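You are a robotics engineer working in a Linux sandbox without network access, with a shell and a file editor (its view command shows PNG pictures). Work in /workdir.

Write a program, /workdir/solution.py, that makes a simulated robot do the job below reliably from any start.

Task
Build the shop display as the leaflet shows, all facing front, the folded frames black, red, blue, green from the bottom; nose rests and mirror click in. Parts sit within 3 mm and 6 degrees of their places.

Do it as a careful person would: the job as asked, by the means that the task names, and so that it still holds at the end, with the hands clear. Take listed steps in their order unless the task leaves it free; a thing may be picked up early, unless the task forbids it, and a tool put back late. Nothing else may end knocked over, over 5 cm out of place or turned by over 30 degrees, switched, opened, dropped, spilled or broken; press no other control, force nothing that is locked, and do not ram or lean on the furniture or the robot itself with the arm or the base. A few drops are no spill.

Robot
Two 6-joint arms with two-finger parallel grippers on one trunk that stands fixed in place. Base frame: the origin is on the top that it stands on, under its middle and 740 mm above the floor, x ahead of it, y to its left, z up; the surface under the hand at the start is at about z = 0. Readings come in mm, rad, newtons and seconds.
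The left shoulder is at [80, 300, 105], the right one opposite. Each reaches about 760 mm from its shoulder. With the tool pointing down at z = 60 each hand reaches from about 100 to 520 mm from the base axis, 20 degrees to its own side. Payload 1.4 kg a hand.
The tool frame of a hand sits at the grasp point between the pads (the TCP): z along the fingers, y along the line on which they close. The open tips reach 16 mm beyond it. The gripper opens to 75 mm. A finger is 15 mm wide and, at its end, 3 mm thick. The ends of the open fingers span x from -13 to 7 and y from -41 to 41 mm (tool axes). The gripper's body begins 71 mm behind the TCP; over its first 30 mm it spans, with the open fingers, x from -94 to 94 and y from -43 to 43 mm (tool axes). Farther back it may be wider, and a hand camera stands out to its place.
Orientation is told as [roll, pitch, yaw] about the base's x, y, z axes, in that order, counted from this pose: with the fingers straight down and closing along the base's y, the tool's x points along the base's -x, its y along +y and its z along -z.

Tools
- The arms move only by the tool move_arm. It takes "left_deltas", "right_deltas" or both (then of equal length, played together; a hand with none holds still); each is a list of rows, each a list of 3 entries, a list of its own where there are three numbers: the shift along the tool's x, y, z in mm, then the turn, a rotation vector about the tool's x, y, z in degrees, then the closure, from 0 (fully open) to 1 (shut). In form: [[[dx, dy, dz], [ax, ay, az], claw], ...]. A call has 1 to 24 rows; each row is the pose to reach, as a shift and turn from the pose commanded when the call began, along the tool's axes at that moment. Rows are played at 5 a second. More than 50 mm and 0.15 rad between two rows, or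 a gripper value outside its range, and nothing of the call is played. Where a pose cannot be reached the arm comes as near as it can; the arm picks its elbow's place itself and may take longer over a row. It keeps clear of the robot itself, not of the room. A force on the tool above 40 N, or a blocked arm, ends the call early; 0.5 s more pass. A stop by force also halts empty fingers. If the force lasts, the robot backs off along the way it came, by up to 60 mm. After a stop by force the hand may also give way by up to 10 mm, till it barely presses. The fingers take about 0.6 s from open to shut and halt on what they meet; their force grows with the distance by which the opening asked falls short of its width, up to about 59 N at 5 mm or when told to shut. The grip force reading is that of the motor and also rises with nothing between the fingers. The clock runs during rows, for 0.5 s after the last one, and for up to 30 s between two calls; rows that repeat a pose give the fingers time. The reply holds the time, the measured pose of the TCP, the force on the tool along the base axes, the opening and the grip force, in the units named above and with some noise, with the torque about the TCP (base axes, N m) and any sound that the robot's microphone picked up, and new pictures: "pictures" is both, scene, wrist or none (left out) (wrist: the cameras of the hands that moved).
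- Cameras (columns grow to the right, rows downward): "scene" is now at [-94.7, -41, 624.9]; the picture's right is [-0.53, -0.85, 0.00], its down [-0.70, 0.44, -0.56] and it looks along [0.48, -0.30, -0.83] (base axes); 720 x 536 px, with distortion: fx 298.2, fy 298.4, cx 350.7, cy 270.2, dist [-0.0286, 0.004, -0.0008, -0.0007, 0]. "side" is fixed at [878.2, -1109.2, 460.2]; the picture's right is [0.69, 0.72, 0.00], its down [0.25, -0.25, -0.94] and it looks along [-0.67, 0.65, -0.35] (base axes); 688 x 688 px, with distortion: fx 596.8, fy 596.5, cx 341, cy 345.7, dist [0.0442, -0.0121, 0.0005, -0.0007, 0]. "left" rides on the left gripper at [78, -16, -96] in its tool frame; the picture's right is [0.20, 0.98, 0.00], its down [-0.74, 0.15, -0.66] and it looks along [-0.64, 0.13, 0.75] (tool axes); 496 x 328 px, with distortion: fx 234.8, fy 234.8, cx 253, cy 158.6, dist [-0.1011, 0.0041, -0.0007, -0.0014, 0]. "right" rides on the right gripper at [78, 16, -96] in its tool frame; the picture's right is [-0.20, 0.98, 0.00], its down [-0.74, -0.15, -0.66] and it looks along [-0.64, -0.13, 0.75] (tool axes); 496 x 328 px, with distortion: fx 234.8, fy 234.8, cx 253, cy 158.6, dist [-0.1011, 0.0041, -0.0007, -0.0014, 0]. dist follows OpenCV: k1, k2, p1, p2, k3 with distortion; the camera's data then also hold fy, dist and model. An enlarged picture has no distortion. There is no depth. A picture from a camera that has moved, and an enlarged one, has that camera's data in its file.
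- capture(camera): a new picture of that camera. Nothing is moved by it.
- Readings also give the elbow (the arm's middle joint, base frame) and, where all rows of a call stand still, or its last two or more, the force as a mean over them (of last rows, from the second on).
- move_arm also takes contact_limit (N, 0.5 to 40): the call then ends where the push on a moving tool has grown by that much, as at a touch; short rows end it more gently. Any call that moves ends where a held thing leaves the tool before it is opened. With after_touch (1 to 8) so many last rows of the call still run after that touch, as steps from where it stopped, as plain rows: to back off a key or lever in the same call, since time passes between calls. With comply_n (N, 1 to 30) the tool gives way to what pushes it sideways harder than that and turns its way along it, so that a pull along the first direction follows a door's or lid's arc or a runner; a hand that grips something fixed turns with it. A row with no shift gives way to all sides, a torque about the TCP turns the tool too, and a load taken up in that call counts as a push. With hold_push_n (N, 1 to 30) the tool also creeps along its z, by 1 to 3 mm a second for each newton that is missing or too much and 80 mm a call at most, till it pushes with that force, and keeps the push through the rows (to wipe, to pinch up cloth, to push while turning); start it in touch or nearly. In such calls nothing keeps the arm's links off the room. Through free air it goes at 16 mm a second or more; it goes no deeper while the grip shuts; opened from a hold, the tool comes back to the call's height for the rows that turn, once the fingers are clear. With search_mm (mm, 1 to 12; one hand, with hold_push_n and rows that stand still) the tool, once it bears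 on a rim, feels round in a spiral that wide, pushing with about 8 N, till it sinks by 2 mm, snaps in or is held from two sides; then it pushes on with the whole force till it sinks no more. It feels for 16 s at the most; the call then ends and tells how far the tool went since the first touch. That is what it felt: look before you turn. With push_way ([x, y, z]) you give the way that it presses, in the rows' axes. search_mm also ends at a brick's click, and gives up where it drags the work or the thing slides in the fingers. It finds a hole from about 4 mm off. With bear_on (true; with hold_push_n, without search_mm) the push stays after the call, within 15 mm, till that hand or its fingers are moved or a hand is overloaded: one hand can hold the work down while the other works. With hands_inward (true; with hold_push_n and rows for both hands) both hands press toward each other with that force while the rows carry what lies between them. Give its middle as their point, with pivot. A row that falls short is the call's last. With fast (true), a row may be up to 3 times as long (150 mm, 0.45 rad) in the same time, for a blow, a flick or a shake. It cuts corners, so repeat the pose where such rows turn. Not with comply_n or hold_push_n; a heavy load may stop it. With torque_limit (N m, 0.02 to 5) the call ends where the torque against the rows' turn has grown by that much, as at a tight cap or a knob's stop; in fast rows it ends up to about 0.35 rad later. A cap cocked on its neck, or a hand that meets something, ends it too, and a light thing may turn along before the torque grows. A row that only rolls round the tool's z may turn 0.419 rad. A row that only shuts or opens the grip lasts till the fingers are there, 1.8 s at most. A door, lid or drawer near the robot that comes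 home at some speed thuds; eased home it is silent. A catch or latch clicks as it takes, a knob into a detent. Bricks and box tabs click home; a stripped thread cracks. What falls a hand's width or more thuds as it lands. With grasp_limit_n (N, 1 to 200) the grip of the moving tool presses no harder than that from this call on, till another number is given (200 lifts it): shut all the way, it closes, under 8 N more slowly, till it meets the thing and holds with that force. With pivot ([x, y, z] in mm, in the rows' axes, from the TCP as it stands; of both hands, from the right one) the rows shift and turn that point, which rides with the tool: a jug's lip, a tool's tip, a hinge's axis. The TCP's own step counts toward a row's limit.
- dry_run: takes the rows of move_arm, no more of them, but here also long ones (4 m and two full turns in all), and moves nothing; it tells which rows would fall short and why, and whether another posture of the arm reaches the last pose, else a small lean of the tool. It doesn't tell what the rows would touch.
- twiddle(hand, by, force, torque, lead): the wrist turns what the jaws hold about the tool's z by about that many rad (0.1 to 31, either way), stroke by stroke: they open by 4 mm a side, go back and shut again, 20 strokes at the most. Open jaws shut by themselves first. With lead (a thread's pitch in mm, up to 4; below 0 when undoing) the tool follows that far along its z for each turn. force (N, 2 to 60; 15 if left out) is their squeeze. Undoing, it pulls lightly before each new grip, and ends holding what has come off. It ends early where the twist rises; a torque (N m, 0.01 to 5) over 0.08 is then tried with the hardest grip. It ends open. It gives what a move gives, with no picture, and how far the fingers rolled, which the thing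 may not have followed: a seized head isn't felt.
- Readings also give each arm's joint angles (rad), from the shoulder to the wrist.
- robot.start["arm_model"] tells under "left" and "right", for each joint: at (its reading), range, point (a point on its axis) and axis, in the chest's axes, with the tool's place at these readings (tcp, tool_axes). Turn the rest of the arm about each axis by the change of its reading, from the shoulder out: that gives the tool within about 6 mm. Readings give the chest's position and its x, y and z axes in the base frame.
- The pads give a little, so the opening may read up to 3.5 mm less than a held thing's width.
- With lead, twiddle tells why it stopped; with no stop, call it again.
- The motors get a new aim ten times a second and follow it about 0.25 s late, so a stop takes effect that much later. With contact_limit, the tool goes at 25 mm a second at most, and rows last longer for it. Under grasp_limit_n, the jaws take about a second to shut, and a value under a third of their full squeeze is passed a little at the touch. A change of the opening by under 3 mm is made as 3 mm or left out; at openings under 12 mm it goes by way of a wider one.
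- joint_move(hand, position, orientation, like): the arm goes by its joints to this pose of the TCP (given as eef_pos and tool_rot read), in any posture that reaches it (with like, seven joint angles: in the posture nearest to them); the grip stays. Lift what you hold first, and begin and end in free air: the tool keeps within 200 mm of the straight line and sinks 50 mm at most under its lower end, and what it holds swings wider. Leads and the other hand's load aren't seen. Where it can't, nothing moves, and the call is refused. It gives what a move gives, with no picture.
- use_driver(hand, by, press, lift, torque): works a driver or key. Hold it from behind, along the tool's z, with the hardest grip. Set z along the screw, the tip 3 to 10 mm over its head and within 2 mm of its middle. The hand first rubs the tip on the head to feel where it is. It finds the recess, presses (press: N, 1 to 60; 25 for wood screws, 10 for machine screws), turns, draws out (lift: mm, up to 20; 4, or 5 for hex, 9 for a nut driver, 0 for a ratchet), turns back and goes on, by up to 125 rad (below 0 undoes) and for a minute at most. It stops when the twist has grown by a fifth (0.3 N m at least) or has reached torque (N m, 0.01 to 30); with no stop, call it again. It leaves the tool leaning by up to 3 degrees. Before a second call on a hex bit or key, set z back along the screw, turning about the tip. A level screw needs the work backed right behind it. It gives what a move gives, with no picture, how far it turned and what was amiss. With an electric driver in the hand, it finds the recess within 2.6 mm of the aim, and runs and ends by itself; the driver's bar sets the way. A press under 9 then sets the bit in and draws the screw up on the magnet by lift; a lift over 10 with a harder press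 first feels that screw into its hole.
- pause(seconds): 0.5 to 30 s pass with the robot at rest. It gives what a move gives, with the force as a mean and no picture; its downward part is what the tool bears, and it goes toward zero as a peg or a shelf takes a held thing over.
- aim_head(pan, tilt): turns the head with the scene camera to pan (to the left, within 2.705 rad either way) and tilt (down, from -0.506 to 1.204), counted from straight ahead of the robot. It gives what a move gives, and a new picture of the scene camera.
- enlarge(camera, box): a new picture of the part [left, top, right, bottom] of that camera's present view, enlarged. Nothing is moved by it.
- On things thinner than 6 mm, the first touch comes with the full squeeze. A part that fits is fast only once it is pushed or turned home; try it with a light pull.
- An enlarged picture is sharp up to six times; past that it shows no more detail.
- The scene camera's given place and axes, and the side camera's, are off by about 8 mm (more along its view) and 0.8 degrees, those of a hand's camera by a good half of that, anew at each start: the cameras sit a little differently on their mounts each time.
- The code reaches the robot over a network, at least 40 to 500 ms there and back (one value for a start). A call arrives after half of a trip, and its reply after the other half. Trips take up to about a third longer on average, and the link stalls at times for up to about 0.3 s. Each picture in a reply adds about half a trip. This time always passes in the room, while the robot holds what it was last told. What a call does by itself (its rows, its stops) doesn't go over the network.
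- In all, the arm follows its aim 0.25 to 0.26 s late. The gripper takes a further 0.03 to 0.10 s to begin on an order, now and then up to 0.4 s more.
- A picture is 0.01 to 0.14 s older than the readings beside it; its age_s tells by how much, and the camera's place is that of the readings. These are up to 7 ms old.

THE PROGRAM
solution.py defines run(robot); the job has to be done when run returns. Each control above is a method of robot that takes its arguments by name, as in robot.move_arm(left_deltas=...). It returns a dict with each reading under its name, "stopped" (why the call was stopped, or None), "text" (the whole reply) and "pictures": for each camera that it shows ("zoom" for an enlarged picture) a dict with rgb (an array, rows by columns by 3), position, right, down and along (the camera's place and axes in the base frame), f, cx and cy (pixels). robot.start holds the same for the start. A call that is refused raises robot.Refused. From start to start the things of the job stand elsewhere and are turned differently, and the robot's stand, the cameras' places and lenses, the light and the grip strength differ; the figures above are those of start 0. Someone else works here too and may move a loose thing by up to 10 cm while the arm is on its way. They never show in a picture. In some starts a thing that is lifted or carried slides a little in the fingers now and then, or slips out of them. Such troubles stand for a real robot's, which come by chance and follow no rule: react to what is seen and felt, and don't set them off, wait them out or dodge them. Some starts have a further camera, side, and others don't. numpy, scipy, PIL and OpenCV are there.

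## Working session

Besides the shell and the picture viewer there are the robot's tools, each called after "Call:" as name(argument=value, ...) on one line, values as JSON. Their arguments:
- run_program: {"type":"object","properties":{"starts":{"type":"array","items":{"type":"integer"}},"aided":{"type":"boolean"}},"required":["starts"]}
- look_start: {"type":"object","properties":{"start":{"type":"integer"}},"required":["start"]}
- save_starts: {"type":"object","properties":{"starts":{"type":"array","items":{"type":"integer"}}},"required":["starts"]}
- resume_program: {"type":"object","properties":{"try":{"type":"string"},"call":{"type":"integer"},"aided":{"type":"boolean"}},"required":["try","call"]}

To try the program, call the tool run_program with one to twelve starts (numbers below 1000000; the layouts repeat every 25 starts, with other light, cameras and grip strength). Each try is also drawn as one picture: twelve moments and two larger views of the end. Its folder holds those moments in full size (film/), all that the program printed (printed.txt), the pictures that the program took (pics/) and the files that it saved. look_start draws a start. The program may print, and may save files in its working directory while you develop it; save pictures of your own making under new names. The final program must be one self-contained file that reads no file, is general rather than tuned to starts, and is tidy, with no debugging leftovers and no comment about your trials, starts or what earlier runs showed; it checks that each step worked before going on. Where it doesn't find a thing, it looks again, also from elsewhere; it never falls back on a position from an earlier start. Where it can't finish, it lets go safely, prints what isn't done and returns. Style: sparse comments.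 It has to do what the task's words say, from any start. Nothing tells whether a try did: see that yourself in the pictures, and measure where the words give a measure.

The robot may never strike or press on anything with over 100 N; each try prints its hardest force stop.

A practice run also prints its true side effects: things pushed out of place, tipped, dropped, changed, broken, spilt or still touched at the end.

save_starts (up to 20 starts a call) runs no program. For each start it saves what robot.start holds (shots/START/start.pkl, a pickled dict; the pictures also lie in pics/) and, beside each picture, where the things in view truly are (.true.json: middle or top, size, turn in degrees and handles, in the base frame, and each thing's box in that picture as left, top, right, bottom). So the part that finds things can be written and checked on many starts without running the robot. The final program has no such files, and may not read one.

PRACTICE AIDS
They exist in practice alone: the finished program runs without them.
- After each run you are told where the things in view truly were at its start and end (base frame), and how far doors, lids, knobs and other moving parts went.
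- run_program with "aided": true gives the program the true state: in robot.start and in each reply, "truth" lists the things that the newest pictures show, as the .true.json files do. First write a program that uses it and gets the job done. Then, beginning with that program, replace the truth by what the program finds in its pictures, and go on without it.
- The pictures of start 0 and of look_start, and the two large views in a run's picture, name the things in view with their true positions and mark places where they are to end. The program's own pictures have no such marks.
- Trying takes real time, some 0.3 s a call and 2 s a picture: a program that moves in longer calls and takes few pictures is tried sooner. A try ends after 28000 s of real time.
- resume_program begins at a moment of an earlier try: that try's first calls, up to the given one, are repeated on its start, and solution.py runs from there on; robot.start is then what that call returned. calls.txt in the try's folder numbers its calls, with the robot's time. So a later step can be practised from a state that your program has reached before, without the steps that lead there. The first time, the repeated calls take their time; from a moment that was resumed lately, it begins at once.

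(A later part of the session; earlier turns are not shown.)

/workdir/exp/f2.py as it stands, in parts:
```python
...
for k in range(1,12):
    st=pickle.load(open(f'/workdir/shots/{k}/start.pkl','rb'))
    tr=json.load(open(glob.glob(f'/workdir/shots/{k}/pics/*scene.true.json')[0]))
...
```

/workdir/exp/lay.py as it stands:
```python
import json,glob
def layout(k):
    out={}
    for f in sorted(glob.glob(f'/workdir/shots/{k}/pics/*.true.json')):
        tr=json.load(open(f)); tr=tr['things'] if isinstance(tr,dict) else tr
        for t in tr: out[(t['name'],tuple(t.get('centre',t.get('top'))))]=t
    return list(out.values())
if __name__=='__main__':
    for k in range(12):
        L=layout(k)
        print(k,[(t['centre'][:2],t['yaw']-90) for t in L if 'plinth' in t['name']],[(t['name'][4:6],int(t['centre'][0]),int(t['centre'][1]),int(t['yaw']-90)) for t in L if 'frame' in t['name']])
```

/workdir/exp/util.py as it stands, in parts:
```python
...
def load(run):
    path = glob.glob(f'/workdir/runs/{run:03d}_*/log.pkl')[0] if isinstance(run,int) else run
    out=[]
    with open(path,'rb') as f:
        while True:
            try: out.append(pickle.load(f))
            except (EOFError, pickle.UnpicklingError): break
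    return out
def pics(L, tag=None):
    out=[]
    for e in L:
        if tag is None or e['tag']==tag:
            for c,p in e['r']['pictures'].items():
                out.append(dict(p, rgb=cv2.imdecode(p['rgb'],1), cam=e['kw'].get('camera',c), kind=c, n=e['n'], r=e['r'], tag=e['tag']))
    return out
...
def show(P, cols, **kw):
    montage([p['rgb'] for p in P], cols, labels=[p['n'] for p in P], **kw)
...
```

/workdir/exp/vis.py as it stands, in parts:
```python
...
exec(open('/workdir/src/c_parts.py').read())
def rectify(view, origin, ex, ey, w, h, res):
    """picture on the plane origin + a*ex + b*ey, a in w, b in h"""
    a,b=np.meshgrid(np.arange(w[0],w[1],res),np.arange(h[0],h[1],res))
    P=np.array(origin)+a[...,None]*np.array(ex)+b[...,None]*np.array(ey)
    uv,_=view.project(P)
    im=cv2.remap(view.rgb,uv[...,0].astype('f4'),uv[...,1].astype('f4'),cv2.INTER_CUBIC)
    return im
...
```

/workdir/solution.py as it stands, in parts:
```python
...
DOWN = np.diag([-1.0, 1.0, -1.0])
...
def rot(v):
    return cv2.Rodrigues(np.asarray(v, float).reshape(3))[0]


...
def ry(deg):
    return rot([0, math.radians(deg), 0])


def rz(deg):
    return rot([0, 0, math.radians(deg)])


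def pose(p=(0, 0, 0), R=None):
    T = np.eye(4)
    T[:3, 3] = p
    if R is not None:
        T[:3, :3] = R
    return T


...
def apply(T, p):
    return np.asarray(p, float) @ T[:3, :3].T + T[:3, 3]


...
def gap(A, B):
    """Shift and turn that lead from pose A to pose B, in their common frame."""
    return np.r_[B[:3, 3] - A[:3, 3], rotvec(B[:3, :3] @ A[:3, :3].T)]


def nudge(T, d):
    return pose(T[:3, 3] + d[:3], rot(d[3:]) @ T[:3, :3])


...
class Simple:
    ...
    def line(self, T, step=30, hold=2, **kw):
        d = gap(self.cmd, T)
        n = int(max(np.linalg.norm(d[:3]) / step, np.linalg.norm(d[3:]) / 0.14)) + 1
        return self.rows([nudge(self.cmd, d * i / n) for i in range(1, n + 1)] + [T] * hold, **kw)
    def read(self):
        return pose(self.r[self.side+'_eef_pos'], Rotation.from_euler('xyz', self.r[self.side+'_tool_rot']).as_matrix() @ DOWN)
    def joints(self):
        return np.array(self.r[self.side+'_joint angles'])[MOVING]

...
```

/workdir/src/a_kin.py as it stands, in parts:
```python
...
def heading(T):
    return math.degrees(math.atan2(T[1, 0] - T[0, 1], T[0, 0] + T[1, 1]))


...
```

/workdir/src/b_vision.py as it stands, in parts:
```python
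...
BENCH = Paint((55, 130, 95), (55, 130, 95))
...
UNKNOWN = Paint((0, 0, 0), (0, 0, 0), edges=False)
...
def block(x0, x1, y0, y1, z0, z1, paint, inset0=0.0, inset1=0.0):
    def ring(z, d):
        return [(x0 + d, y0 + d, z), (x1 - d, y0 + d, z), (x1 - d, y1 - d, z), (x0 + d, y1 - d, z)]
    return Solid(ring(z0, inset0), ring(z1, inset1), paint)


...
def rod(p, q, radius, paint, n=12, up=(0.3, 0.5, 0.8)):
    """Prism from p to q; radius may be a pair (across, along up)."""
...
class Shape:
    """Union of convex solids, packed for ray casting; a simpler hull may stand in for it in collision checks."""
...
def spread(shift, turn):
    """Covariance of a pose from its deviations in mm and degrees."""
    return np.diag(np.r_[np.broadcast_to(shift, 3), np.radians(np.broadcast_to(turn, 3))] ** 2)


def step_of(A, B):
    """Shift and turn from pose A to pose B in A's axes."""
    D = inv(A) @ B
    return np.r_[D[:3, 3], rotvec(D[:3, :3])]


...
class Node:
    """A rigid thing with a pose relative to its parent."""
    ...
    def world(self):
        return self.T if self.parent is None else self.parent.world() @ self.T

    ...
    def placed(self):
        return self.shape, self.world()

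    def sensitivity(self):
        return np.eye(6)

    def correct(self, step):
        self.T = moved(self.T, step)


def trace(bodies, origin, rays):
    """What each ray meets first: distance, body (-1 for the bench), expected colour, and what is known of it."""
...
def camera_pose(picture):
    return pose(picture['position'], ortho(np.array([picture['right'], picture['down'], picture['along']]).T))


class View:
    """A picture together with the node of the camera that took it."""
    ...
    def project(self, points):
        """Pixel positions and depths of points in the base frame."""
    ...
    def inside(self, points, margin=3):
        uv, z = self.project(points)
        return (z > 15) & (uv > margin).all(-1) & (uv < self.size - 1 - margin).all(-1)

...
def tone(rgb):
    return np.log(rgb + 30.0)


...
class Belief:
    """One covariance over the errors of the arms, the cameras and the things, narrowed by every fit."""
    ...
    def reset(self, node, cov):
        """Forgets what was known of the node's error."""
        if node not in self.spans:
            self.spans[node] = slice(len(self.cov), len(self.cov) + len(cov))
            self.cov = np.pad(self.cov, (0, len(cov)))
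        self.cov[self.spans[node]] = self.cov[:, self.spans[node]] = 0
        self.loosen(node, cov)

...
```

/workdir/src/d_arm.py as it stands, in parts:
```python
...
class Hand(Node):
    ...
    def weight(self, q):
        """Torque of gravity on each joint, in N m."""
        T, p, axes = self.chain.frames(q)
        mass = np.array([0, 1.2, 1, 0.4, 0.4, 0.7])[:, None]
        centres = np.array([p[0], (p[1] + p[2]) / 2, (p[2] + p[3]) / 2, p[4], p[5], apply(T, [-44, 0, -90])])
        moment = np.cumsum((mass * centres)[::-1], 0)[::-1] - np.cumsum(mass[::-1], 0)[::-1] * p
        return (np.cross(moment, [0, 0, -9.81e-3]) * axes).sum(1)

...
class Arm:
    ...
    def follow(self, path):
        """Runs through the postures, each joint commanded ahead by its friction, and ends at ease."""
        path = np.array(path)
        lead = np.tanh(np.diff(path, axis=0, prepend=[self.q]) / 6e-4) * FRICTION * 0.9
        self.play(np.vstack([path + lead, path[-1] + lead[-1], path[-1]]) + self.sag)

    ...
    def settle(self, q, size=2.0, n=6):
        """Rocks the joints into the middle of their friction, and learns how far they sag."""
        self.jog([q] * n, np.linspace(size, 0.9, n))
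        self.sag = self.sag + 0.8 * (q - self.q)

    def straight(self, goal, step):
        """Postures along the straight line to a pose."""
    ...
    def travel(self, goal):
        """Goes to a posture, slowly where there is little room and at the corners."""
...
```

```bash
cd /workdir; cat > src/e_rig.py <<'EOF'


# ---------------------------------------------------------------- seeing the bench

BENCH_AREA = np.array([[70, -830], [490, 230]])
POLE = Shape([rod([0, 0, 0], [0, 0, 60], 48, UNKNOWN, 8), rod([0, 0, 60], [-130, 0, 520], 25, UNKNOWN, 8)])
BEHIND = Shape([block(-400, 40, -1100, -450, 0, 400, UNKNOWN)])
UPRIGHT = spread([0.3, 0.3, 0.2], [0.15, 0.15, 0.3])


def likeness(tones, colour):
    d = tones - tone(colour).astype(np.float32)
    level = d.mean(-1)
    return np.exp(-((d - level[..., None]) ** 2).sum(-1) / 0.05 - level ** 2 / 0.3)


def pixel_grid(low, high, step):
    return np.stack(np.meshgrid(np.arange(low[0], high[0], step), np.arange(low[1], high[1], step)), -1)


def guesses(view, bodies, known, turn):
    """Scores and poses, best first, for the bodies' common root on the bench, by how their colours match the view."""
    root, eye, cell, step = bodies[0].line()[-1], view.camera.world()[:3, 3], 90, 4.5
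    rgb = view.rgb.reshape(-1, 3).astype(np.float32)
    gain = BENCH.top / np.median(rgb[(rgb[:, 1] > 1.3 * rgb[:, 0]) & (rgb[:, 1] > rgb[:, 2])], axis=0)
    tones = tone(view.smooth * np.nan_to_num(gain, nan=1)).astype(np.float32)
    coarse = pixel_grid((0, 0), view.size, 4)
    hidden = trace(known, eye, view.rays(coarse.reshape(-1, 2)))[1].reshape(coarse.shape[:2]) >= 0
    bare = cv2.resize((~hidden).astype(np.float32), tuple(view.size.tolist()))
    image = np.dstack([tones, bare])
    root.T = np.eye(4)
    corners = np.vstack([apply(body.world(), body.shape.corners) for body in bodies])
    size = np.linalg.norm(corners[:, :2], axis=1).max()
    shifts = pixel_grid((-cell / 2,) * 2, (cell / 2,) * 2, step).reshape(-1, 2) @ np.eye(2, 3)
    found = []
    for centre in pixel_grid(BENCH_AREA[0] + cell / 2, BENCH_AREA[1] + cell / 2, cell).reshape(-1, 2) @ np.eye(2, 3):
        if not view.inside(centre + shifts).any():
            continue
        yaws, best = np.radians(np.arange(0, turn, np.degrees(7 / size)))[:, None] * [1, -1], 0
        for k, yaw in enumerate(yaws.ravel()[1:]):
            root.T = pose(centre, rot([0, 0, yaw]))
            uv, z = view.project(apply(root.T, corners))
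            pitch = max(np.ptp(uv, axis=0).prod() ** 0.5 / 45, 1.5)
            grid = pixel_grid(uv.min(0) - 3 * pitch, uv.max(0) + 3 * pitch, pitch)
            rays = view.rays(grid.reshape(-1, 2))
            depth, which, colour = trace(bodies, eye, rays)[:3]
            own = (which >= 0).reshape(grid.shape[:2]).astype(np.uint8)
            ring = cv2.dilate(own, np.ones((5, 5), np.uint8)) > own
            score = 0
            for mask, sign in ((own, 1), (ring, -1)):
                i = np.flatnonzero(mask)
                i = i[np.linspace(0, len(i) - 1, 90).astype(int)]
                seen = view.read(view.project(eye + rays[i] * depth[i, None] + shifts[:, None])[0], image)
                want = colour[i] if sign > 0 else np.median(colour[which >= 0], axis=0)
                match = likeness(seen[..., :3], want) - likeness(seen[..., :3], BENCH.top)
                score = score + sign * (match * seen[..., 3]).mean(1)
            best = max(best, score.max())
            found.append((score.max(), pose(centre + shifts[score.argmax()], root.T[:3, :3])))
    return sorted(found, key=lambda guess: -guess[0])


class Rig:
    """The robot, and what it believes about the things on the bench."""

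    def __init__(self, robot):
        self.robot, self.belief, self.things, self.text = robot, Belief(), [], ''
        self.right, self.left = self.arms = Arm(self, 'right'), Arm(self, 'left')
        pictures = robot.start['pictures']
        self.head = Node('scene', T=camera_pose(pictures['scene']))
        self.belief.reset(self.head, spread([8, 8, 14], 0.9))
        self.wide = {camera: View(pictures[camera.name], camera) for camera in (self.head, self.right.camera, self.left.camera)}

    def call(self, name, **arguments):
        reply = getattr(self.robot, name)(**arguments)
        self.text += reply['text']
        if 'right_eef_pos' in reply:
            for arm in self.arms:
                arm.read(reply)
        return reply

    def bodies(self):
        return self.things + self.right.bodies() + self.left.bodies()

    def obstacles(self, arm, but=()):
        bodies = [b for b in self.bodies() if b not in but and b not in arm.links and arm.hand not in b.line()]
        return [body.placed() for body in bodies] + [(POLE, np.eye(4)), (BEHIND, np.eye(4))]

    def picture(self, camera, points=None, most=6.0):
        """A view from the camera, enlarged as far as the points allow."""
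        wide = self.wide[camera]
        if points is not None:
            uv, z = wide.project(np.array(points))
            uv = np.clip(uv[z > 15], 0, wide.size)
            if len(uv):
                half = wide.size / 2 * np.clip((np.ptp(uv, axis=0) / wide.size).max() + 0.04, 1 / most, 1)
                centre = np.clip((uv.min(0) + uv.max(0)) / 2, half, wide.size - half)
                box = np.r_[centre - half, centre + half].astype(int).tolist()
                return View(self.call('enlarge', camera=camera.name, box=box)['pictures']['zoom'], camera)
        return View(self.call('capture', camera=camera.name)['pictures'][camera.name], camera)

    def survey(self):
        """Overlapping views of the whole bench from the head."""
        (x0, y0), (x1, y1) = BENCH_AREA
        bands = np.linspace(y0, y1 - 520, 3)
        return [self.picture(self.head, [(x, y + dy, 0) for x in (x0, x1) for dy in (0, 520)]) for y in bands]
EOF
cat > exp/dev.py <<'EOF'


import pickle, time, os, sys
np.set_printoptions(precision=2, suppress=True, linewidth=200)

class Logged:
    """Development wrapper: records calls, readings and pictures."""
    def __init__(self, robot):
        self._r = robot
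        self.start = robot.start
        self.Refused = robot.Refused
        self.f = open('log.pkl', 'wb')
        self.tag = ''
        self.n = 0
        self._save('start', {}, robot.start)
    def _save(self, name, kw, r):
        d = {k: v for k, v in r.items() if k != 'pictures'}
        d['pictures'] = {c: dict(p, rgb=cv2.imencode('.png', p['rgb'])[1]) for c, p in (r.get('pictures') or {}).items()}
        pickle.dump(dict(n=self.n, name=name, kw=kw, r=d, tag=self.tag, t=time.time()), self.f)
        self.f.flush()
    def note(self, name, **kw):
        pickle.dump(dict(n=self.n, name=name, kw=kw, r={'pictures': {}}, tag=self.tag, t=time.time()), self.f)
        self.f.flush()
    def __getattr__(self, name):
        fn = getattr(self._r, name)
        def call(**kw):
            r = fn(**kw)
            self.n += 1
            self._save(name, kw, r)
            return r
        return call
EOF
cat > exp/e5.py <<'EOF'


def run(robot):
    robot = Logged(robot)
    rig = Rig(robot)
    R = rig.right
    robot.tag = 'A'
    rig.survey()
    T = pose([400, -295, 250], ry(-35) @ DOWN)
    R.travel(R.hand.joints(T)[0])
    q = R.q.copy(); q[0] += 0.9
    R.travel(q)
    robot.tag = 'B'
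    rig.survey()
    robot.tag = 'wrist'
    for T in (pose([330, -80, 170], ry(-10) @ DOWN), pose([260, -330, 150], DOWN)):
        R.travel(R.hand.joints(T)[0])
        rig.picture(R.camera)
    if robot.start['head pan, tilt'] != [-0.56, 0.974]:
        return
    robot.tag = 'servo'
    rng = np.random.default_rng(0)
    def err(T): return gap(T, R.hand.T) * [1, 1, 1, 57, 57, 57]
    for yaw, p in ((0, [300, -330, 110]), (90, [380, -340, 70]), (90, [230, -340, 130])):
        T0 = pose(p, rz(yaw) @ DOWN)
        R.travel(R.hand.joints(T0)[0])
        for k in range(2):
            R.settle(R.hand.joints(T0)[0]); robot.note('err', kind='first', e=err(T0), sag=R.sag)
        for k in range(5):
            for kind in ('follow', 'jog1.0', 'jog1.25'):
                T = nudge(T0, rng.uniform(-1, 1, 6) * [3, 3, 1, .01, .01, .01])
                R.settle(R.hand.joints(T, R.q)[0], *((2.0, 6) if kind == 'follow' else (1.5, 4) if kind == 'jog1.0' else (1.3, 4)))
                robot.note('err', kind='settle ' + kind, e=err(T), sag=R.sag)
                for dz in (5, 12):
                    G = nudge(T, np.array([0, 0, -dz, 0, 0, 0]))
                    path = R.straight(G, 1.5 if kind == 'follow' else 1.8)
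                    if kind == 'follow': R.follow(path)
                    else: R.jog(path + path[-1:], [float(kind[3:])] * len(path) + [0.9])
                    robot.note('err', kind=f'{kind} {dz}', e=err(G), sag=R.sag)
                R.follow(R.straight(T0, 4))
EOF
cat > build.sh <<'EOF'
#!/bin/bash
cd /workdir
cat src/[a-z]_*.py "$@" > solution.py
python -c "import ast;ast.parse(open('/workdir/solution.py').read())"
EOF
chmod +x build.sh; ./build.sh exp/dev.py exp/e5.py
cat > exp/lib.py <<'EOF'
from util import *
import glob as _g
for _f in sorted(_g.glob('/workdir/src/[a-z]_*.py')): exec(compile(open(_f).read(),_f,'exec'))
_s=open('/workdir/exp/vis.py').read(); exec(_s[_s.index('def rectify'):])
class Still:
    class Refused(Exception): pass
    def __init__(s,k): s.start=pickle.load(open(f'/workdir/shots/{k}/start.pkl','rb'))
EOF
cd exp; python - <<'EOF'
from lib import *
import time
rig=Rig(Still(0)); R=rig.right
R.play=lambda aims,**k: print(len(aims),'rows')
t=time.time(); q,m=R.hand.joints(pose([400, -295, 250], ry(-35) @ DOWN)); print(q,m); R.travel(q); print(time.time()-t)
S=R.hand.sensitivity(); e0=R.hand.errors.copy(); T0=R.hand.T.copy(); N=[]
for i in range(30):
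    R.hand.errors=e0.copy(); R.hand.correct(np.eye(30)[i]*1e-5); N.append(step_of(T0,R.hand.T)/1e-5)
print(np.abs(np.array(N).T-S).max(0), R.hand.weight(R.q))
EOF
```

```text
[ 0.02 -0.05  1.43  1.13  1.58  0.01] 2.3015154396189345e-09
9 rows
0.018747329711914062
[0.   0.   0.   0.   0.   0.   0.   0.   0.   0.   0.   0.   0.   0.11 0.03 0.   0.   0.   0.   0.   0.   0.   0.   0.   0.   0.   0.   0.   0.   0.  ] [ 0.    8.5   5.07  0.14  0.01 -0.  ]
```

Call:
run_program(starts=[0,1,3,6,9,11], aided=true)

```text
start 0: the program ran to its end; ended at 496 s after 202 calls; force stops 0; side effects: none; picture: runs/007_start0/film.png
truly, at the start (base frame, mm): display plinth middle [316.0, -324.0, 10.0], turned 90.0 degrees; stepped side panel middle [283.0, -558.0, 91.0], turned 90.0 degrees; stepped side panel middle [283.0, -502.0, 91.0], turned 90.0 degrees; display shelf middle [400.0, -73.0, 6.0], turned 90.0 degrees; new square frame middle [275.0, -717.0, 21.0], turned 95.0 degrees; display shelf middle [336.0, -60.0, 6.0], turned 90.0 degrees; new oval frame middle [434.0, -629.0, 20.0], turned 92.0 degrees; display shelf middle [274.0, -72.0, 6.0], turned 89.0 degrees; new round frame middle [227.0, -694.0, 23.0], turned 79.0 degrees; display shelf middle [193.0, -58.0, 6.0], turned 88.0 degrees; new square frame middle [362.0, -717.0, 21.0], turned 94.0 degrees; header board middle [115.0, -65.0, 38.0], turned 90.0 degrees; name plate middle [115.0, -685.0, 21.0], turned 90.0 degrees; nose rest middle [205.0, 95.0, 20.0], turned 90.0 degrees; nose rest middle [270.0, 95.0, 20.0], turned 90.0 degrees; nose rest middle [335.0, 95.0, 20.0], turned 90.0 degrees
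truly, at the end (base frame, mm): display plinth middle [316.0, -324.0, 10.0], turned 90.0 degrees; stepped side panel middle [283.0, -558.0, 91.0], turned 90.0 degrees; stepped side panel middle [283.0, -502.0, 91.0], turned 90.0 degrees; display shelf middle [400.0, -73.0, 6.0], turned 90.0 degrees; new square frame middle [275.0, -717.0, 21.0], turned 95.0 degrees; display shelf middle [336.0, -60.0, 6.0], turned 90.0 degrees; new oval frame middle [434.0, -629.0, 20.0], turned 92.0 degrees; display shelf middle [274.0, -72.0, 6.0], turned 89.0 degrees; new round frame middle [227.0, -694.0, 23.0], turned 79.0 degrees; display shelf middle [193.0, -58.0, 6.0], turned 88.0 degrees; new square frame middle [362.0, -717.0, 21.0], turned 94.0 degrees; header board middle [115.0, -65.0, 38.0], turned 90.0 degrees; name plate middle [115.0, -685.0, 21.0], turned 90.0 degrees; nose rest middle [205.0, 95.0, 20.0], turned 90.0 degrees; nose rest middle [270.0, 95.0, 20.0], turned 90.0 degrees; nose rest middle [335.0, 95.0, 20.0], turned 90.0 degrees

start 1: the program ran to its end; ended at 16 s after 13 calls; force stops 0; side effects: none; picture: runs/007_start1/film.png
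truly, at the start (base frame, mm): display plinth middle [313.0, -344.0, 10.0], turned 90.0 degrees; stepped side panel middle [283.0, -558.0, 91.0], turned 90.0 degrees; stepped side panel middle [283.0, -502.0, 91.0], turned 90.0 degrees; display shelf middle [420.0, -84.0, 6.0], turned 81.0 degrees; new square frame middle [236.0, -670.0, 21.0], turned 89.0 degrees; display shelf middle [325.0, -82.0, 6.0], turned 88.0 degrees; new oval frame middle [430.0, -654.0, 20.0], turned 90.0 degrees; display shelf middle [262.0, -60.0, 6.0], turned 90.0 degrees; new round frame middle [193.0, -688.0, 23.0], turned 91.0 degrees; display shelf middle [188.0, -67.0, 6.0], turned 93.0 degrees; new square frame middle [331.0, -733.0, 21.0], turned 59.0 degrees; header board middle [115.0, -65.0, 38.0], turned 90.0 degrees; name plate middle [115.0, -685.0, 21.0], turned 90.0 degrees; nose rest middle [205.0, 95.0, 20.0], turned 90.0 degrees; nose rest middle [270.0, 95.0, 20.0], turned 90.0 degrees; nose rest middle [335.0, 95.0, 20.0], turned 90.0 degrees
truly, at the end (base frame, mm): display plinth middle [313.0, -344.0, 10.0], turned 90.0 degrees; stepped side panel middle [283.0, -558.0, 91.0], turned 90.0 degrees; stepped side panel middle [283.0, -502.0, 91.0], turned 90.0 degrees; display shelf middle [420.0, -84.0, 6.0], turned 81.0 degrees; new square frame middle [236.0, -670.0, 21.0], turned 89.0 degrees; display shelf middle [325.0, -82.0, 6.0], turned 88.0 degrees; new oval frame middle [430.0, -654.0, 20.0], turned 90.0 degrees; display shelf middle [262.0, -60.0, 6.0], turned 90.0 degrees; new round frame middle [193.0, -688.0, 23.0], turned 91.0 degrees; display shelf middle [188.0, -67.0, 6.0], turned 93.0 degrees; new square frame middle [331.0, -733.0,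 21.0], turned 59.0 degrees; header board middle [115.0, -65.0, 38.0], turned 90.0 degrees; name plate middle [115.0, -685.0, 21.0], turned 90.0 degrees; nose rest middle [205.0, 95.0, 20.0], turned 90.0 degrees; nose rest middle [270.0, 95.0, 20.0], turned 90.0 degrees; nose rest middle [335.0, 95.0, 20.0], turned 90.0 degrees

start 3: the program ran to its end; ended at 16 s after 13 calls; force stops 0; side effects: none; picture: runs/007_start3/film.png
truly, at the start (base frame, mm): display plinth middle [308.0, -345.0, 10.0], turned 87.0 degrees; stepped side panel middle [283.0, -558.0, 91.0], turned 90.0 degrees; stepped side panel middle [283.0, -502.0, 91.0], turned 90.0 degrees; display shelf middle [413.0, -79.0, 6.0], turned 92.0 degrees; new square frame middle [183.0, -691.0, 21.0], turned 75.0 degrees; display shelf middle [328.0, -63.0, 6.0], turned 91.0 degrees; new oval frame middle [421.0, -715.0, 20.0], turned 113.0 degrees; display shelf middle [255.0, -45.0, 6.0], turned 94.0 degrees; new round frame middle [237.0, -717.0, 23.0], turned 91.0 degrees; display shelf middle [171.0, -66.0, 6.0], turned 87.0 degrees; new square frame middle [330.0, -725.0, 21.0], turned 106.0 degrees; header board middle [115.0, -65.0, 38.0], turned 90.0 degrees; name plate middle [115.0, -685.0, 21.0], turned 90.0 degrees; nose rest middle [205.0, 95.0, 20.0], turned 90.0 degrees; nose rest middle [270.0, 95.0, 20.0], turned 90.0 degrees; nose rest middle [335.0, 95.0, 20.0], turned 90.0 degrees
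truly, at the end (base frame, mm): display plinth middle [308.0, -345.0, 10.0], turned 87.0 degrees; stepped side panel middle [283.0, -558.0, 91.0], turned 90.0 degrees; stepped side panel middle [283.0, -502.0, 91.0], turned 90.0 degrees; display shelf middle [413.0, -79.0, 6.0], turned 92.0 degrees; new square frame middle [183.0, -691.0, 21.0], turned 75.0 degrees; display shelf middle [328.0, -63.0, 6.0], turned 91.0 degrees; new oval frame middle [421.0, -715.0, 20.0], turned 113.0 degrees; display shelf middle [255.0, -45.0, 6.0], turned 94.0 degrees; new round frame middle [237.0, -717.0, 23.0], turned 91.0 degrees; display shelf middle [171.0, -66.0, 6.0], turned 87.0 degrees; new square frame middle [330.0, -725.0, 21.0], turned 106.0 degrees; header board middle [115.0, -65.0, 38.0], turned 90.0 degrees; name plate middle [115.0, -685.0, 21.0], turned 90.0 degrees; nose rest middle [205.0, 95.0, 20.0], turned 90.0 degrees; nose rest middle [270.0, 95.0, 20.0], turned 90.0 degrees; nose rest middle [335.0, 95.0, 20.0], turned 90.0 degrees

start 6: the program ran to its end; ended at 16 s after 13 calls; force stops 0; side effects: none; picture: runs/007_start6/film.png
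truly, at the start (base frame, mm): display plinth middle [305.0, -325.0, 10.0], turned 92.0 degrees; stepped side panel middle [283.0, -558.0, 91.0], turned 90.0 degrees; stepped side panel middle [283.0, -502.0, 91.0], turned 90.0 degrees; display shelf middle [403.0, -73.0, 6.0], turned 90.0 degrees; new square frame middle [269.0, -733.0, 21.0], turned 103.0 degrees; display shelf middle [333.0, -79.0, 6.0], turned 88.0 degrees; new oval frame middle [402.0, -738.0, 20.0], turned 96.0 degrees; display shelf middle [256.0, -68.0, 6.0], turned 93.0 degrees; new round frame middle [188.0, -692.0, 23.0], turned 102.0 degrees; display shelf middle [188.0, -60.0, 6.0], turned 90.0 degrees; new square frame middle [363.0, -665.0, 21.0], turned 90.0 degrees; header board middle [115.0, -65.0, 38.0], turned 90.0 degrees; name plate middle [115.0, -685.0, 21.0], turned 90.0 degrees; nose rest middle [205.0, 95.0, 20.0], turned 90.0 degrees; nose rest middle [270.0, 95.0, 20.0], turned 90.0 degrees; nose rest middle [335.0, 95.0, 20.0], turned 90.0 degrees
truly, at the end (base frame, mm): display plinth middle [305.0, -325.0, 10.0], turned 92.0 degrees; stepped side panel middle [283.0, -558.0, 91.0], turned 90.0 degrees; stepped side panel middle [283.0, -502.0, 91.0], turned 90.0 degrees; display shelf middle [403.0, -73.0, 6.0], turned 90.0 degrees; new square frame middle [269.0, -733.0, 21.0], turned 103.0 degrees; display shelf middle [333.0, -79.0, 6.0], turned 88.0 degrees; new oval frame middle [402.0, -738.0, 20.0], turned 96.0 degrees; display shelf middle [256.0, -68.0, 6.0], turned 93.0 degrees; new round frame middle [188.0, -692.0, 23.0], turned 102.0 degrees; display shelf middle [188.0, -60.0, 6.0], turned 90.0 degrees; new square frame middle [363.0, -665.0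, 21.0], turned 90.0 degrees; header board middle [115.0, -65.0, 38.0], turned 90.0 degrees; name plate middle [115.0, -685.0, 21.0], turned 90.0 degrees; nose rest middle [205.0, 95.0, 20.0], turned 90.0 degrees; nose rest middle [270.0, 95.0, 20.0], turned 90.0 degrees; nose rest middle [335.0, 95.0, 20.0], turned 90.0 degrees

start 9: the program ran to its end; ended at 22 s after 13 calls; force stops 0; side effects: none; picture: runs/007_start9/film.png
truly, at the start (base frame, mm): display plinth middle [266.0, -331.0, 10.0], turned 89.0 degrees; stepped side panel middle [283.0, -558.0, 91.0], turned 90.0 degrees; stepped side panel middle [283.0, -502.0, 91.0], turned 90.0 degrees; display shelf middle [410.0, -67.0, 6.0], turned 96.0 degrees; new square frame middle [261.0, -698.0, 21.0], turned 71.0 degrees; display shelf middle [329.0, -76.0, 6.0], turned 85.0 degrees; new oval frame middle [420.0, -723.0, 20.0], turned 85.0 degrees; display shelf middle [256.0, -74.0, 6.0], turned 92.0 degrees; new round frame middle [185.0, -686.0, 23.0], turned 94.0 degrees; display shelf middle [188.0, -82.0, 6.0], turned 91.0 degrees; new square frame middle [362.0, -673.0, 21.0], turned 77.0 degrees; header board middle [115.0, -65.0, 38.0], turned 90.0 degrees; name plate middle [115.0, -685.0, 21.0], turned 90.0 degrees; nose rest middle [205.0, 95.0, 20.0], turned 90.0 degrees; nose rest middle [270.0, 95.0, 20.0], turned 90.0 degrees; nose rest middle [335.0, 95.0, 20.0], turned 90.0 degrees
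truly, at the end (base frame, mm): display plinth middle [266.0, -331.0, 10.0], turned 89.0 degrees; stepped side panel middle [283.0, -558.0, 91.0], turned 90.0 degrees; stepped side panel middle [283.0, -502.0, 91.0], turned 90.0 degrees; display shelf middle [410.0, -67.0, 6.0], turned 96.0 degrees; new square frame middle [261.0, -698.0, 21.0], turned 71.0 degrees; display shelf middle [329.0, -76.0, 6.0], turned 85.0 degrees; new oval frame middle [420.0, -723.0, 20.0], turned 85.0 degrees; display shelf middle [256.0, -74.0, 6.0], turned 92.0 degrees; new round frame middle [185.0, -686.0, 23.0], turned 94.0 degrees; display shelf middle [188.0, -82.0, 6.0], turned 91.0 degrees; new square frame middle [362.0, -673.0, 21.0], turned 77.0 degrees; header board middle [115.0, -65.0, 38.0], turned 90.0 degrees; name plate middle [115.0, -685.0, 21.0], turned 90.0 degrees; nose rest middle [205.0, 95.0, 20.0], turned 90.0 degrees; nose rest middle [270.0, 95.0, 20.0], turned 90.0 degrees; nose rest middle [335.0, 95.0, 20.0], turned 90.0 degrees

start 11: the program ran to its end; ended at 20 s after 13 calls; force stops 0; side effects: none; picture: runs/007_start11/film.png
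truly, at the start (base frame, mm): display plinth middle [285.0, -345.0, 10.0], turned 89.0 degrees; stepped side panel middle [283.0, -558.0, 91.0], turned 90.0 degrees; stepped side panel middle [283.0, -502.0, 91.0], turned 90.0 degrees; display shelf middle [432.0, -50.0, 6.0], turned 87.0 degrees; new square frame middle [308.0, -711.0, 21.0], turned 93.0 degrees; display shelf middle [340.0, -110.0, 6.0], turned 95.0 degrees; new oval frame middle [416.0, -703.0, 20.0], turned 118.0 degrees; display shelf middle [259.0, -69.0, 6.0], turned 92.0 degrees; new round frame middle [203.0, -668.0, 23.0], turned 83.0 degrees; display shelf middle [195.0, -48.0, 6.0], turned 90.0 degrees; new square frame middle [271.0, -738.0, 21.0], turned 93.0 degrees; header board middle [115.0, -65.0, 38.0], turned 90.0 degrees; name plate middle [115.0, -685.0, 21.0], turned 90.0 degrees; nose rest middle [205.0, 95.0, 20.0], turned 90.0 degrees; nose rest middle [270.0, 95.0, 20.0], turned 90.0 degrees; nose rest middle [335.0, 95.0, 20.0], turned 90.0 degrees
truly, at the end (base frame, mm): display plinth middle [285.0, -345.0, 10.0], turned 89.0 degrees; stepped side panel middle [283.0, -558.0, 91.0], turned 90.0 degrees; stepped side panel middle [283.0, -502.0, 91.0], turned 90.0 degrees; display shelf middle [432.0, -50.0, 6.0], turned 87.0 degrees; new square frame middle [308.0, -711.0, 21.0], turned 93.0 degrees; display shelf middle [340.0, -110.0, 6.0], turned 95.0 degrees; new oval frame middle [416.0, -703.0, 20.0], turned 118.0 degrees; display shelf middle [259.0, -69.0, 6.0], turned 92.0 degrees; new round frame middle [203.0, -668.0, 23.0], turned 83.0 degrees; display shelf middle [195.0, -48.0, 6.0], turned 90.0 degrees; new square frame middle [271.0, -738.0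, 21.0], turned 93.0 degrees; header board middle [115.0, -65.0, 38.0], turned 90.0 degrees; name plate middle [115.0, -685.0, 21.0], turned 90.0 degrees; nose rest middle [205.0, 95.0, 20.0], turned 90.0 degrees; nose rest middle [270.0, 95.0, 20.0], turned 90.0 degrees; nose rest middle [335.0, 95.0, 20.0], turned 90.0 degrees
```

```bash
cd /workdir/exp; python - <<'EOF'
from lib import *
for k in (0,1,3,6,9,11):
    L=load(f'/workdir/runs/007_start{k}/log.pkl'); print(k,'%.0f %.0f'%(L[0]['t']%10000,L[-1]['t']%10000),end='; ')
print()
L=load('/workdir/runs/007_start0/log.pkl')
E=[e['kw'] for e in L if e['name']=='err']
for kind in dict.fromkeys(e['kind'] for e in E):
    X=np.array([e['e'] for e in E if e['kind']==kind]); print('%-16s'%kind,len(X),'mean',X.mean(0),'rms',np.sqrt((X**2).mean(0)),'max',np.abs(X).max(0))
for e in E[:12]: print(e['kind'],e['e'],e['sag']*1e3)
EOF
```

```text
0 7503 7805; 1 7492 7506; 3 7493 7507; 6 7492 7507; 9 7493 7511; 11 7505 7520; 
first            6 mean [-0.42  0.02  0.12  0.02 -0.09  0.02] rms [1.07 0.65 0.93 0.07 0.3  0.15] max [1.86 1.22 1.79 0.1  0.67 0.29]
settle follow    15 mean [-0.   -0.01 -0.09 -0.03  0.04  0.02] rms [0.72 0.52 0.71 0.08 0.19 0.11] max [1.38 1.11 1.49 0.18 0.39 0.22]
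follow 5         15 mean [-0.52  0.08  0.6  -0.02  0.05  0.05] rms [0.76 0.33 0.81 0.07 0.21 0.09] max [1.86 0.56 1.64 0.13 0.63 0.16]
follow 12        15 mean [-0.15 -0.05  0.57 -0.03  0.11  0.01] rms [0.66 0.35 1.08 0.06 0.28 0.06] max [1.02 0.75 2.04 0.11 0.63 0.13]
settle jog1.0    15 mean [-0.35 -0.14 -0.07 -0.01  0.02  0.02] rms [0.53 0.54 0.65 0.06 0.12 0.14] max [1.21 0.98 1.36 0.11 0.32 0.31]
jog1.0 5         15 mean [-0.02  0.05  1.38 -0.    0.01  0.02] rms [0.76 0.29 1.9  0.03 0.27 0.12] max [1.22 0.7  3.16 0.09 0.95 0.22]
jog1.0 12        15 mean [0.24 0.17 1.33 0.01 0.11 0.01] rms [0.84 0.43 1.89 0.08 0.36 0.1 ] max [1.54 0.92 3.56 0.21 1.04 0.17]
settle jog1.25   15 mean [ 0.41  0.21  0.05  0.03 -0.05 -0.03] rms [0.9  0.59 1.   0.11 0.13 0.13] max [1.52 1.35 2.42 0.26 0.23 0.26]
jog1.25 5        15 mean [-0.69  0.07  0.17 -0.01  0.26  0.03] rms [1.15 0.39 1.12 0.08 0.39 0.17] max [2.7  0.66 2.56 0.18 1.1  0.32]
jog1.25 12       15 mean [-0.69  0.    0.74 -0.02  0.22  0.02] rms [1.12 0.53 1.04 0.1  0.3  0.16] max [2.33 0.89 2.05 0.22 0.81 0.32]
first [-0.7  -0.2  -1.28 -0.09  0.25 -0.01] [-0.17 -1.32 -3.31  1.22 -1.62 -0.25]
first [ 0.3   0.42  0.33  0.01 -0.18 -0.05] [-1.11  0.24 -3.45  2.32 -1.25 -1.85]
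settle follow [ 0.12 -0.58 -1.1   0.01  0.3  -0.13] [ 0.58 -4.41 -2.74  2.03 -1.51 -2.02]
follow 5 [-0.32  0.28  1.47 -0.01  0.04  0.03] [ 0.58 -4.41 -2.74  2.03 -1.51 -2.02]
follow 12 [-0.98 -0.12  0.41 -0.09  0.07 -0.01] [ 0.58 -4.41 -2.74  2.03 -1.51 -2.02]
settle jog1.0 [-0.08  0.1   0.38 -0.07 -0.07  0.16] [-0.54 -3.11 -2.74  1.76 -2.42 -0.88]
jog1.0 5 [ 0.13  0.53  0.67  0.05 -0.02  0.17] [-0.54 -3.11 -2.74  1.76 -2.42 -0.88]
jog1.0 12 [-0.14  0.54  1.55  0.06  0.04  0.17] [-0.54 -3.11 -2.74  1.76 -2.42 -0.88]
settle jog1.25 [ 0.13  1.35 -0.32  0.19 -0.    0.11] [-3.   -3.34 -3.5   2.47  0.27 -1.78]
jog1.25 5 [-1.06 -0.65  0.78  0.01  0.19  0.02] [-3.   -3.34 -3.5   2.47  0.27 -1.78]
jog1.25 12 [-0.82 -0.75  1.41 -0.11 -0.01 -0.17] [-3.   -3.34 -3.5   2.47  0.27 -1.78]
settle follow [-1.38 -0.79 -0.14 -0.13 -0.04 -0.16] [-1.06  1.11 -8.57  3.79 -1.5  -2.14]
```

```bash
cd /workdir; python - <<'EOF'
s=open('src/e_rig.py').read()
old=s[s.index('def guesses('):s.index('class Rig:')]
new='''class Finder:
    """Proposes places on the bench for groups of bodies, by how their colours match one view."""

    CELL, STEP = 90, 4.5

    def __init__(self, view):
        self.view = view
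        rgb = view.smooth[::3, ::3].reshape(-1, 3)
        green = rgb[(rgb[:, 1] > 1.3 * rgb[:, 0]) & (rgb[:, 1] > rgb[:, 2])]
        self.tones = tone(view.smooth * (BENCH.top / np.median(green, axis=0) if len(green) else 1)).astype(np.float32)
        self.bench = likeness(self.tones, BENCH.top)
        self.maps = {}

    def match(self, colour):
        """How much more each pixel is like the colour than like the bench."""
        key = tuple(np.round(tone(colour) * 8))
        if key not in self.maps:
            self.maps[key] = likeness(self.tones, colour) - self.bench
        return self.maps[key]

    def template(self, bodies, eye):
        """Points on the bodies and around their outline, with the colours of the former."""
        uv = self.view.project(np.vstack([apply(body.world(), body.shape.corners) for body in bodies]))[0]
        pitch = np.ptp(uv, axis=0).prod() ** 0.5 / 40
        grid = pixel_grid(uv.min(0) - 3 * pitch, uv.max(0) + 3 * pitch, pitch)
        rays = self.view.rays(grid.reshape(-1, 2))
        depth, which, colour = trace(bodies, eye, rays)[:3]
        own = (which >= 0).reshape(grid.shape[:2]).astype(np.uint8)
        i, j = (k[np.linspace(0, len(k) - 1, 80).astype(int)] for k in map(np.flatnonzero, (own, cv2.dilate(own, np.ones((5, 5))) > own)))
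        return eye + rays[i] * depth[i, None], eye + rays[j] * depth[j, None], colour[i]

    def guesses(self, bodies, known, turn):
        """Scores and poses for the bodies' common root, turned by up to so many degrees either way."""
        view, root, eye = self.view, bodies[0].line()[-1], self.view.camera.world()[:3, 3]
        coarse = pixel_grid((0, 0), view.size, 4)
        bare = trace(known, eye, view.rays(coarse.reshape(-1, 2)))[1].reshape(coarse.shape[:2]) < 0
        bare = np.pad(cv2.resize(bare.astype(np.float32), tuple((view.size - 2).tolist())), 1)
        shifts = pixel_grid((-self.CELL / 2,) * 2, (self.CELL / 2,) * 2, self.STEP).reshape(-1, 2) @ np.eye(2, 3)
        root.T = np.eye(4)
        size = max(np.linalg.norm(apply(body.world(), body.shape.corners)[:, :2], axis=1).max() for body in bodies)
        yaws = np.outer(np.arange(0, math.radians(turn), 8 / size), [1, -1]).ravel()[1:]
        masked, found = {}, []

        def score(points, colours):
            uv = view.project(points + shifts[:, None])[0]
            total = 0
            for match, members in self.groups(colours):
                if id(match) not in masked:
                    masked[id(match)] = match * bare
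                total = total + view.read(uv[:, members], masked[id(match)]).sum(1)
            return total / len(points)

        for centre in pixel_grid(*(BENCH_AREA + self.CELL / 2), self.CELL).reshape(-1, 2) @ np.eye(2, 3):
            best = 0
            for k, yaw in enumerate(yaws if view.inside(centre + shifts).any() else []):
                root.T = pose(centre, rot([0, 0, yaw]))
                inside, around_it, colours = self.template(bodies, eye)
                main = np.tile(np.median(colours, axis=0), (len(colours), 1))
                scores = score(inside, colours) - score(around_it, main)
                best = max(best, scores.max())
                found.append((scores.max(), pose(centre + shifts[scores.argmax()], root.T[:3, :3])))
                if k == 0 and best < 0.1:
                    break
        return found

    def groups(self, colours):
        keys, first, group = np.unique(np.round(tone(colours) * 8), axis=0, return_index=True, return_inverse=True)
        return [(self.match(colours[i]), group.ravel() == k) for k, i in enumerate(first)]


'''
s=s.replace(old,new)
open('src/e_rig.py','w').write(s)
EOF
cd exp; cat > d1.py <<'EOF'
from lib import *
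import time,sys
from lay import layout
def kit(name):
    root=Node(name)
    def add(n,p): return Node(n,SHAPES[n],pose(p),root)
    if name=='plinth': return [add('plinth',[0,0,20])]
    if name=='rack': return [add('rack',[0,0,0]),add('panel',[-2,28,16]),add('panel',[-2,-28,16])]
    if name=='strip': return [add('strip',[0,0,0]),add('mirror',[-140,0,13.3])]+[add('rest',[x,0,13.3]) for x in (-75,-10,55,120)]
    if name in('header','plate'): return [add(name+' holder',[0,0,0]),add(name,[0,0,3])]
    return [add(name,[0,0,0])]
class Rep:
    def __init__(s,L): s.start=dict(L[0]['r'],pictures={p['kind']:p for p in pics(L[:1])})
for k in map(int,sys.argv[1:]):
    L=load(f'/workdir/runs/007_start{k}/log.pkl'); rig=Rig(Rep(L))
    print(k,[(t['name'][-12:-4],*map(int,t['centre'][:2]),int(t['yaw']-90)) for t in layout(k) if any(w in t['name'] for w in('frame','shelf','plinth'))])
    for tag,names in (('A',['plinth','strip','header','shelf']),('B',['plinth','rack','plate','red','blue','green','black'])):
        P=pics(L,tag); r=[e['r'] for e in L if e['n']<P[0]['n'] and 'right_eef_pos' in e['r']][-1]
        for a in rig.arms: a.read(r)
        F=[Finder(View(p,rig.head)) for p in P]
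        for n in names:
            t=time.time(); B=kit(n); G=sorted([g for f in F for g in f.guesses(B,rig.bodies(),35)],key=lambda g:-g[0]); top=[]
            for s,T in G:
                if all(np.linalg.norm(T[:3,3]-U[:3,3])>25 for _,U in top): top.append((s,T))
            print('  ',tag,n,'%.1fs'%(time.time()-t),' '.join('%.2f(%d,%d,%d)'%(s,*T[:2,3],heading(T)) for s,T in top[:6 if n=='shelf' else 3]))
    show(pics(L,'A')+pics(L,'B'),3,scale=0.7)
EOF
python d1.py 1 0
```

```text
1 [('splay pl', 313, -344, 0), ('isplay s', 420, -84, -9), ('square f', 236, -670, -1), ('isplay s', 325, -82, -2), ('w oval f', 430, -654, 0), ('isplay s', 262, -60, 0), (' round f', 193, -688, 1), ('isplay s', 188, -67, 3), ('square f', 331, -733, -31)]
   A plinth 14.1s 0.74(295,-330,0) 0.60(317,-308,14) 0.60(155,-330,0)
   A strip 15.4s 1.23(263,106,0) 0.74(155,101,2) 0.74(340,110,2)
   A header 10.5s 0.98(164,-65,4) 0.97(97,-56,0) 0.70(160,-20,0)
   A shelf 8.9s 1.41(173,-56,4) 1.30(245,-47,0) 1.30(403,-69,-9) 1.26(308,-69,0) 1.03(245,-20,0) 0.94(106,-38,0)
   B plinth 15.3s 0.82(295,-330,0) 0.64(313,-312,14) 0.60(331,-339,-29)
   B rack 14.2s 0.56(232,110,10) 0.53(205,-101,10) 0.52(209,-15,-3)
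   B plate 4.8s 1.21(106,-681,0) 0.74(106,-650,0) 0.71(299,-119,0)
   B red 4.9s 0.32(110,-659,0) 0.32(155,-654,6) 0.29(110,-420,26)
   B blue 4.9s 0.33(182,-681,6) 0.31(245,-744,33) 0.30(155,-654,6)
   B green 3.7s 0.25(110,-663,0) 0.21(155,-614,13) 0.19(178,-24,6)
   B black 5.7s 0.39(110,-663,0) 0.35(83,-393,33) 0.32(245,-753,33)
0 [('splay pl', 316, -324, 0), ('isplay s', 400, -73, 0), ('square f', 275, -717, 5), ('isplay s', 336, -60, 0), ('w oval f', 434, -629, 2), ('isplay s', 274, -72, -1), (' round f', 227, -694, -11), ('isplay s', 193, -58, -2), ('square f', 362, -717, 4)]
   A plinth 14.4s 0.86(322,-321,0) 0.73(335,-299,9) 0.58(340,-272,26)
   A strip 15.3s 1.29(304,97,-2) 0.90(236,97,-2) 0.79(353,97,0)
   A header 9.2s 1.02(133,-65,0) 1.01(200,-56,-4) 0.71(133,-114,0)
   A shelf 7.6s 1.31(209,-56,-4) 1.19(425,-69,0) 1.16(290,-69,-4) 0.97(142,-78,0) 0.94(214,-15,-4) 0.86(290,-114,-4)
   B plinth 14.7s 0.99(340,-326,-2) 0.83(313,-321,-14) 0.68(331,-290,14)
   B rack 13.2s 0.60(259,97,6) 0.58(389,-20,0) 0.54(200,-114,-10)
   B plate 5.0s 1.09(124,-695,0) 0.75(412,-33,0) 0.73(124,-744,0)
   B red 4.5s 0.29(128,-758,19) 0.28(124,-677,6) 0.27(133,-474,19)
   B blue 4.8s 0.31(128,-753,19) 0.31(137,-483,19) 0.26(241,-762,26)
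   B green 3.3s 0.22(128,-749,19) 0.22(245,-762,33) 0.19(133,-474,19)
   B black 5.3s 0.35(101,241,0) 0.33(97,209,-6) 0.30(191,-254,-6)
```

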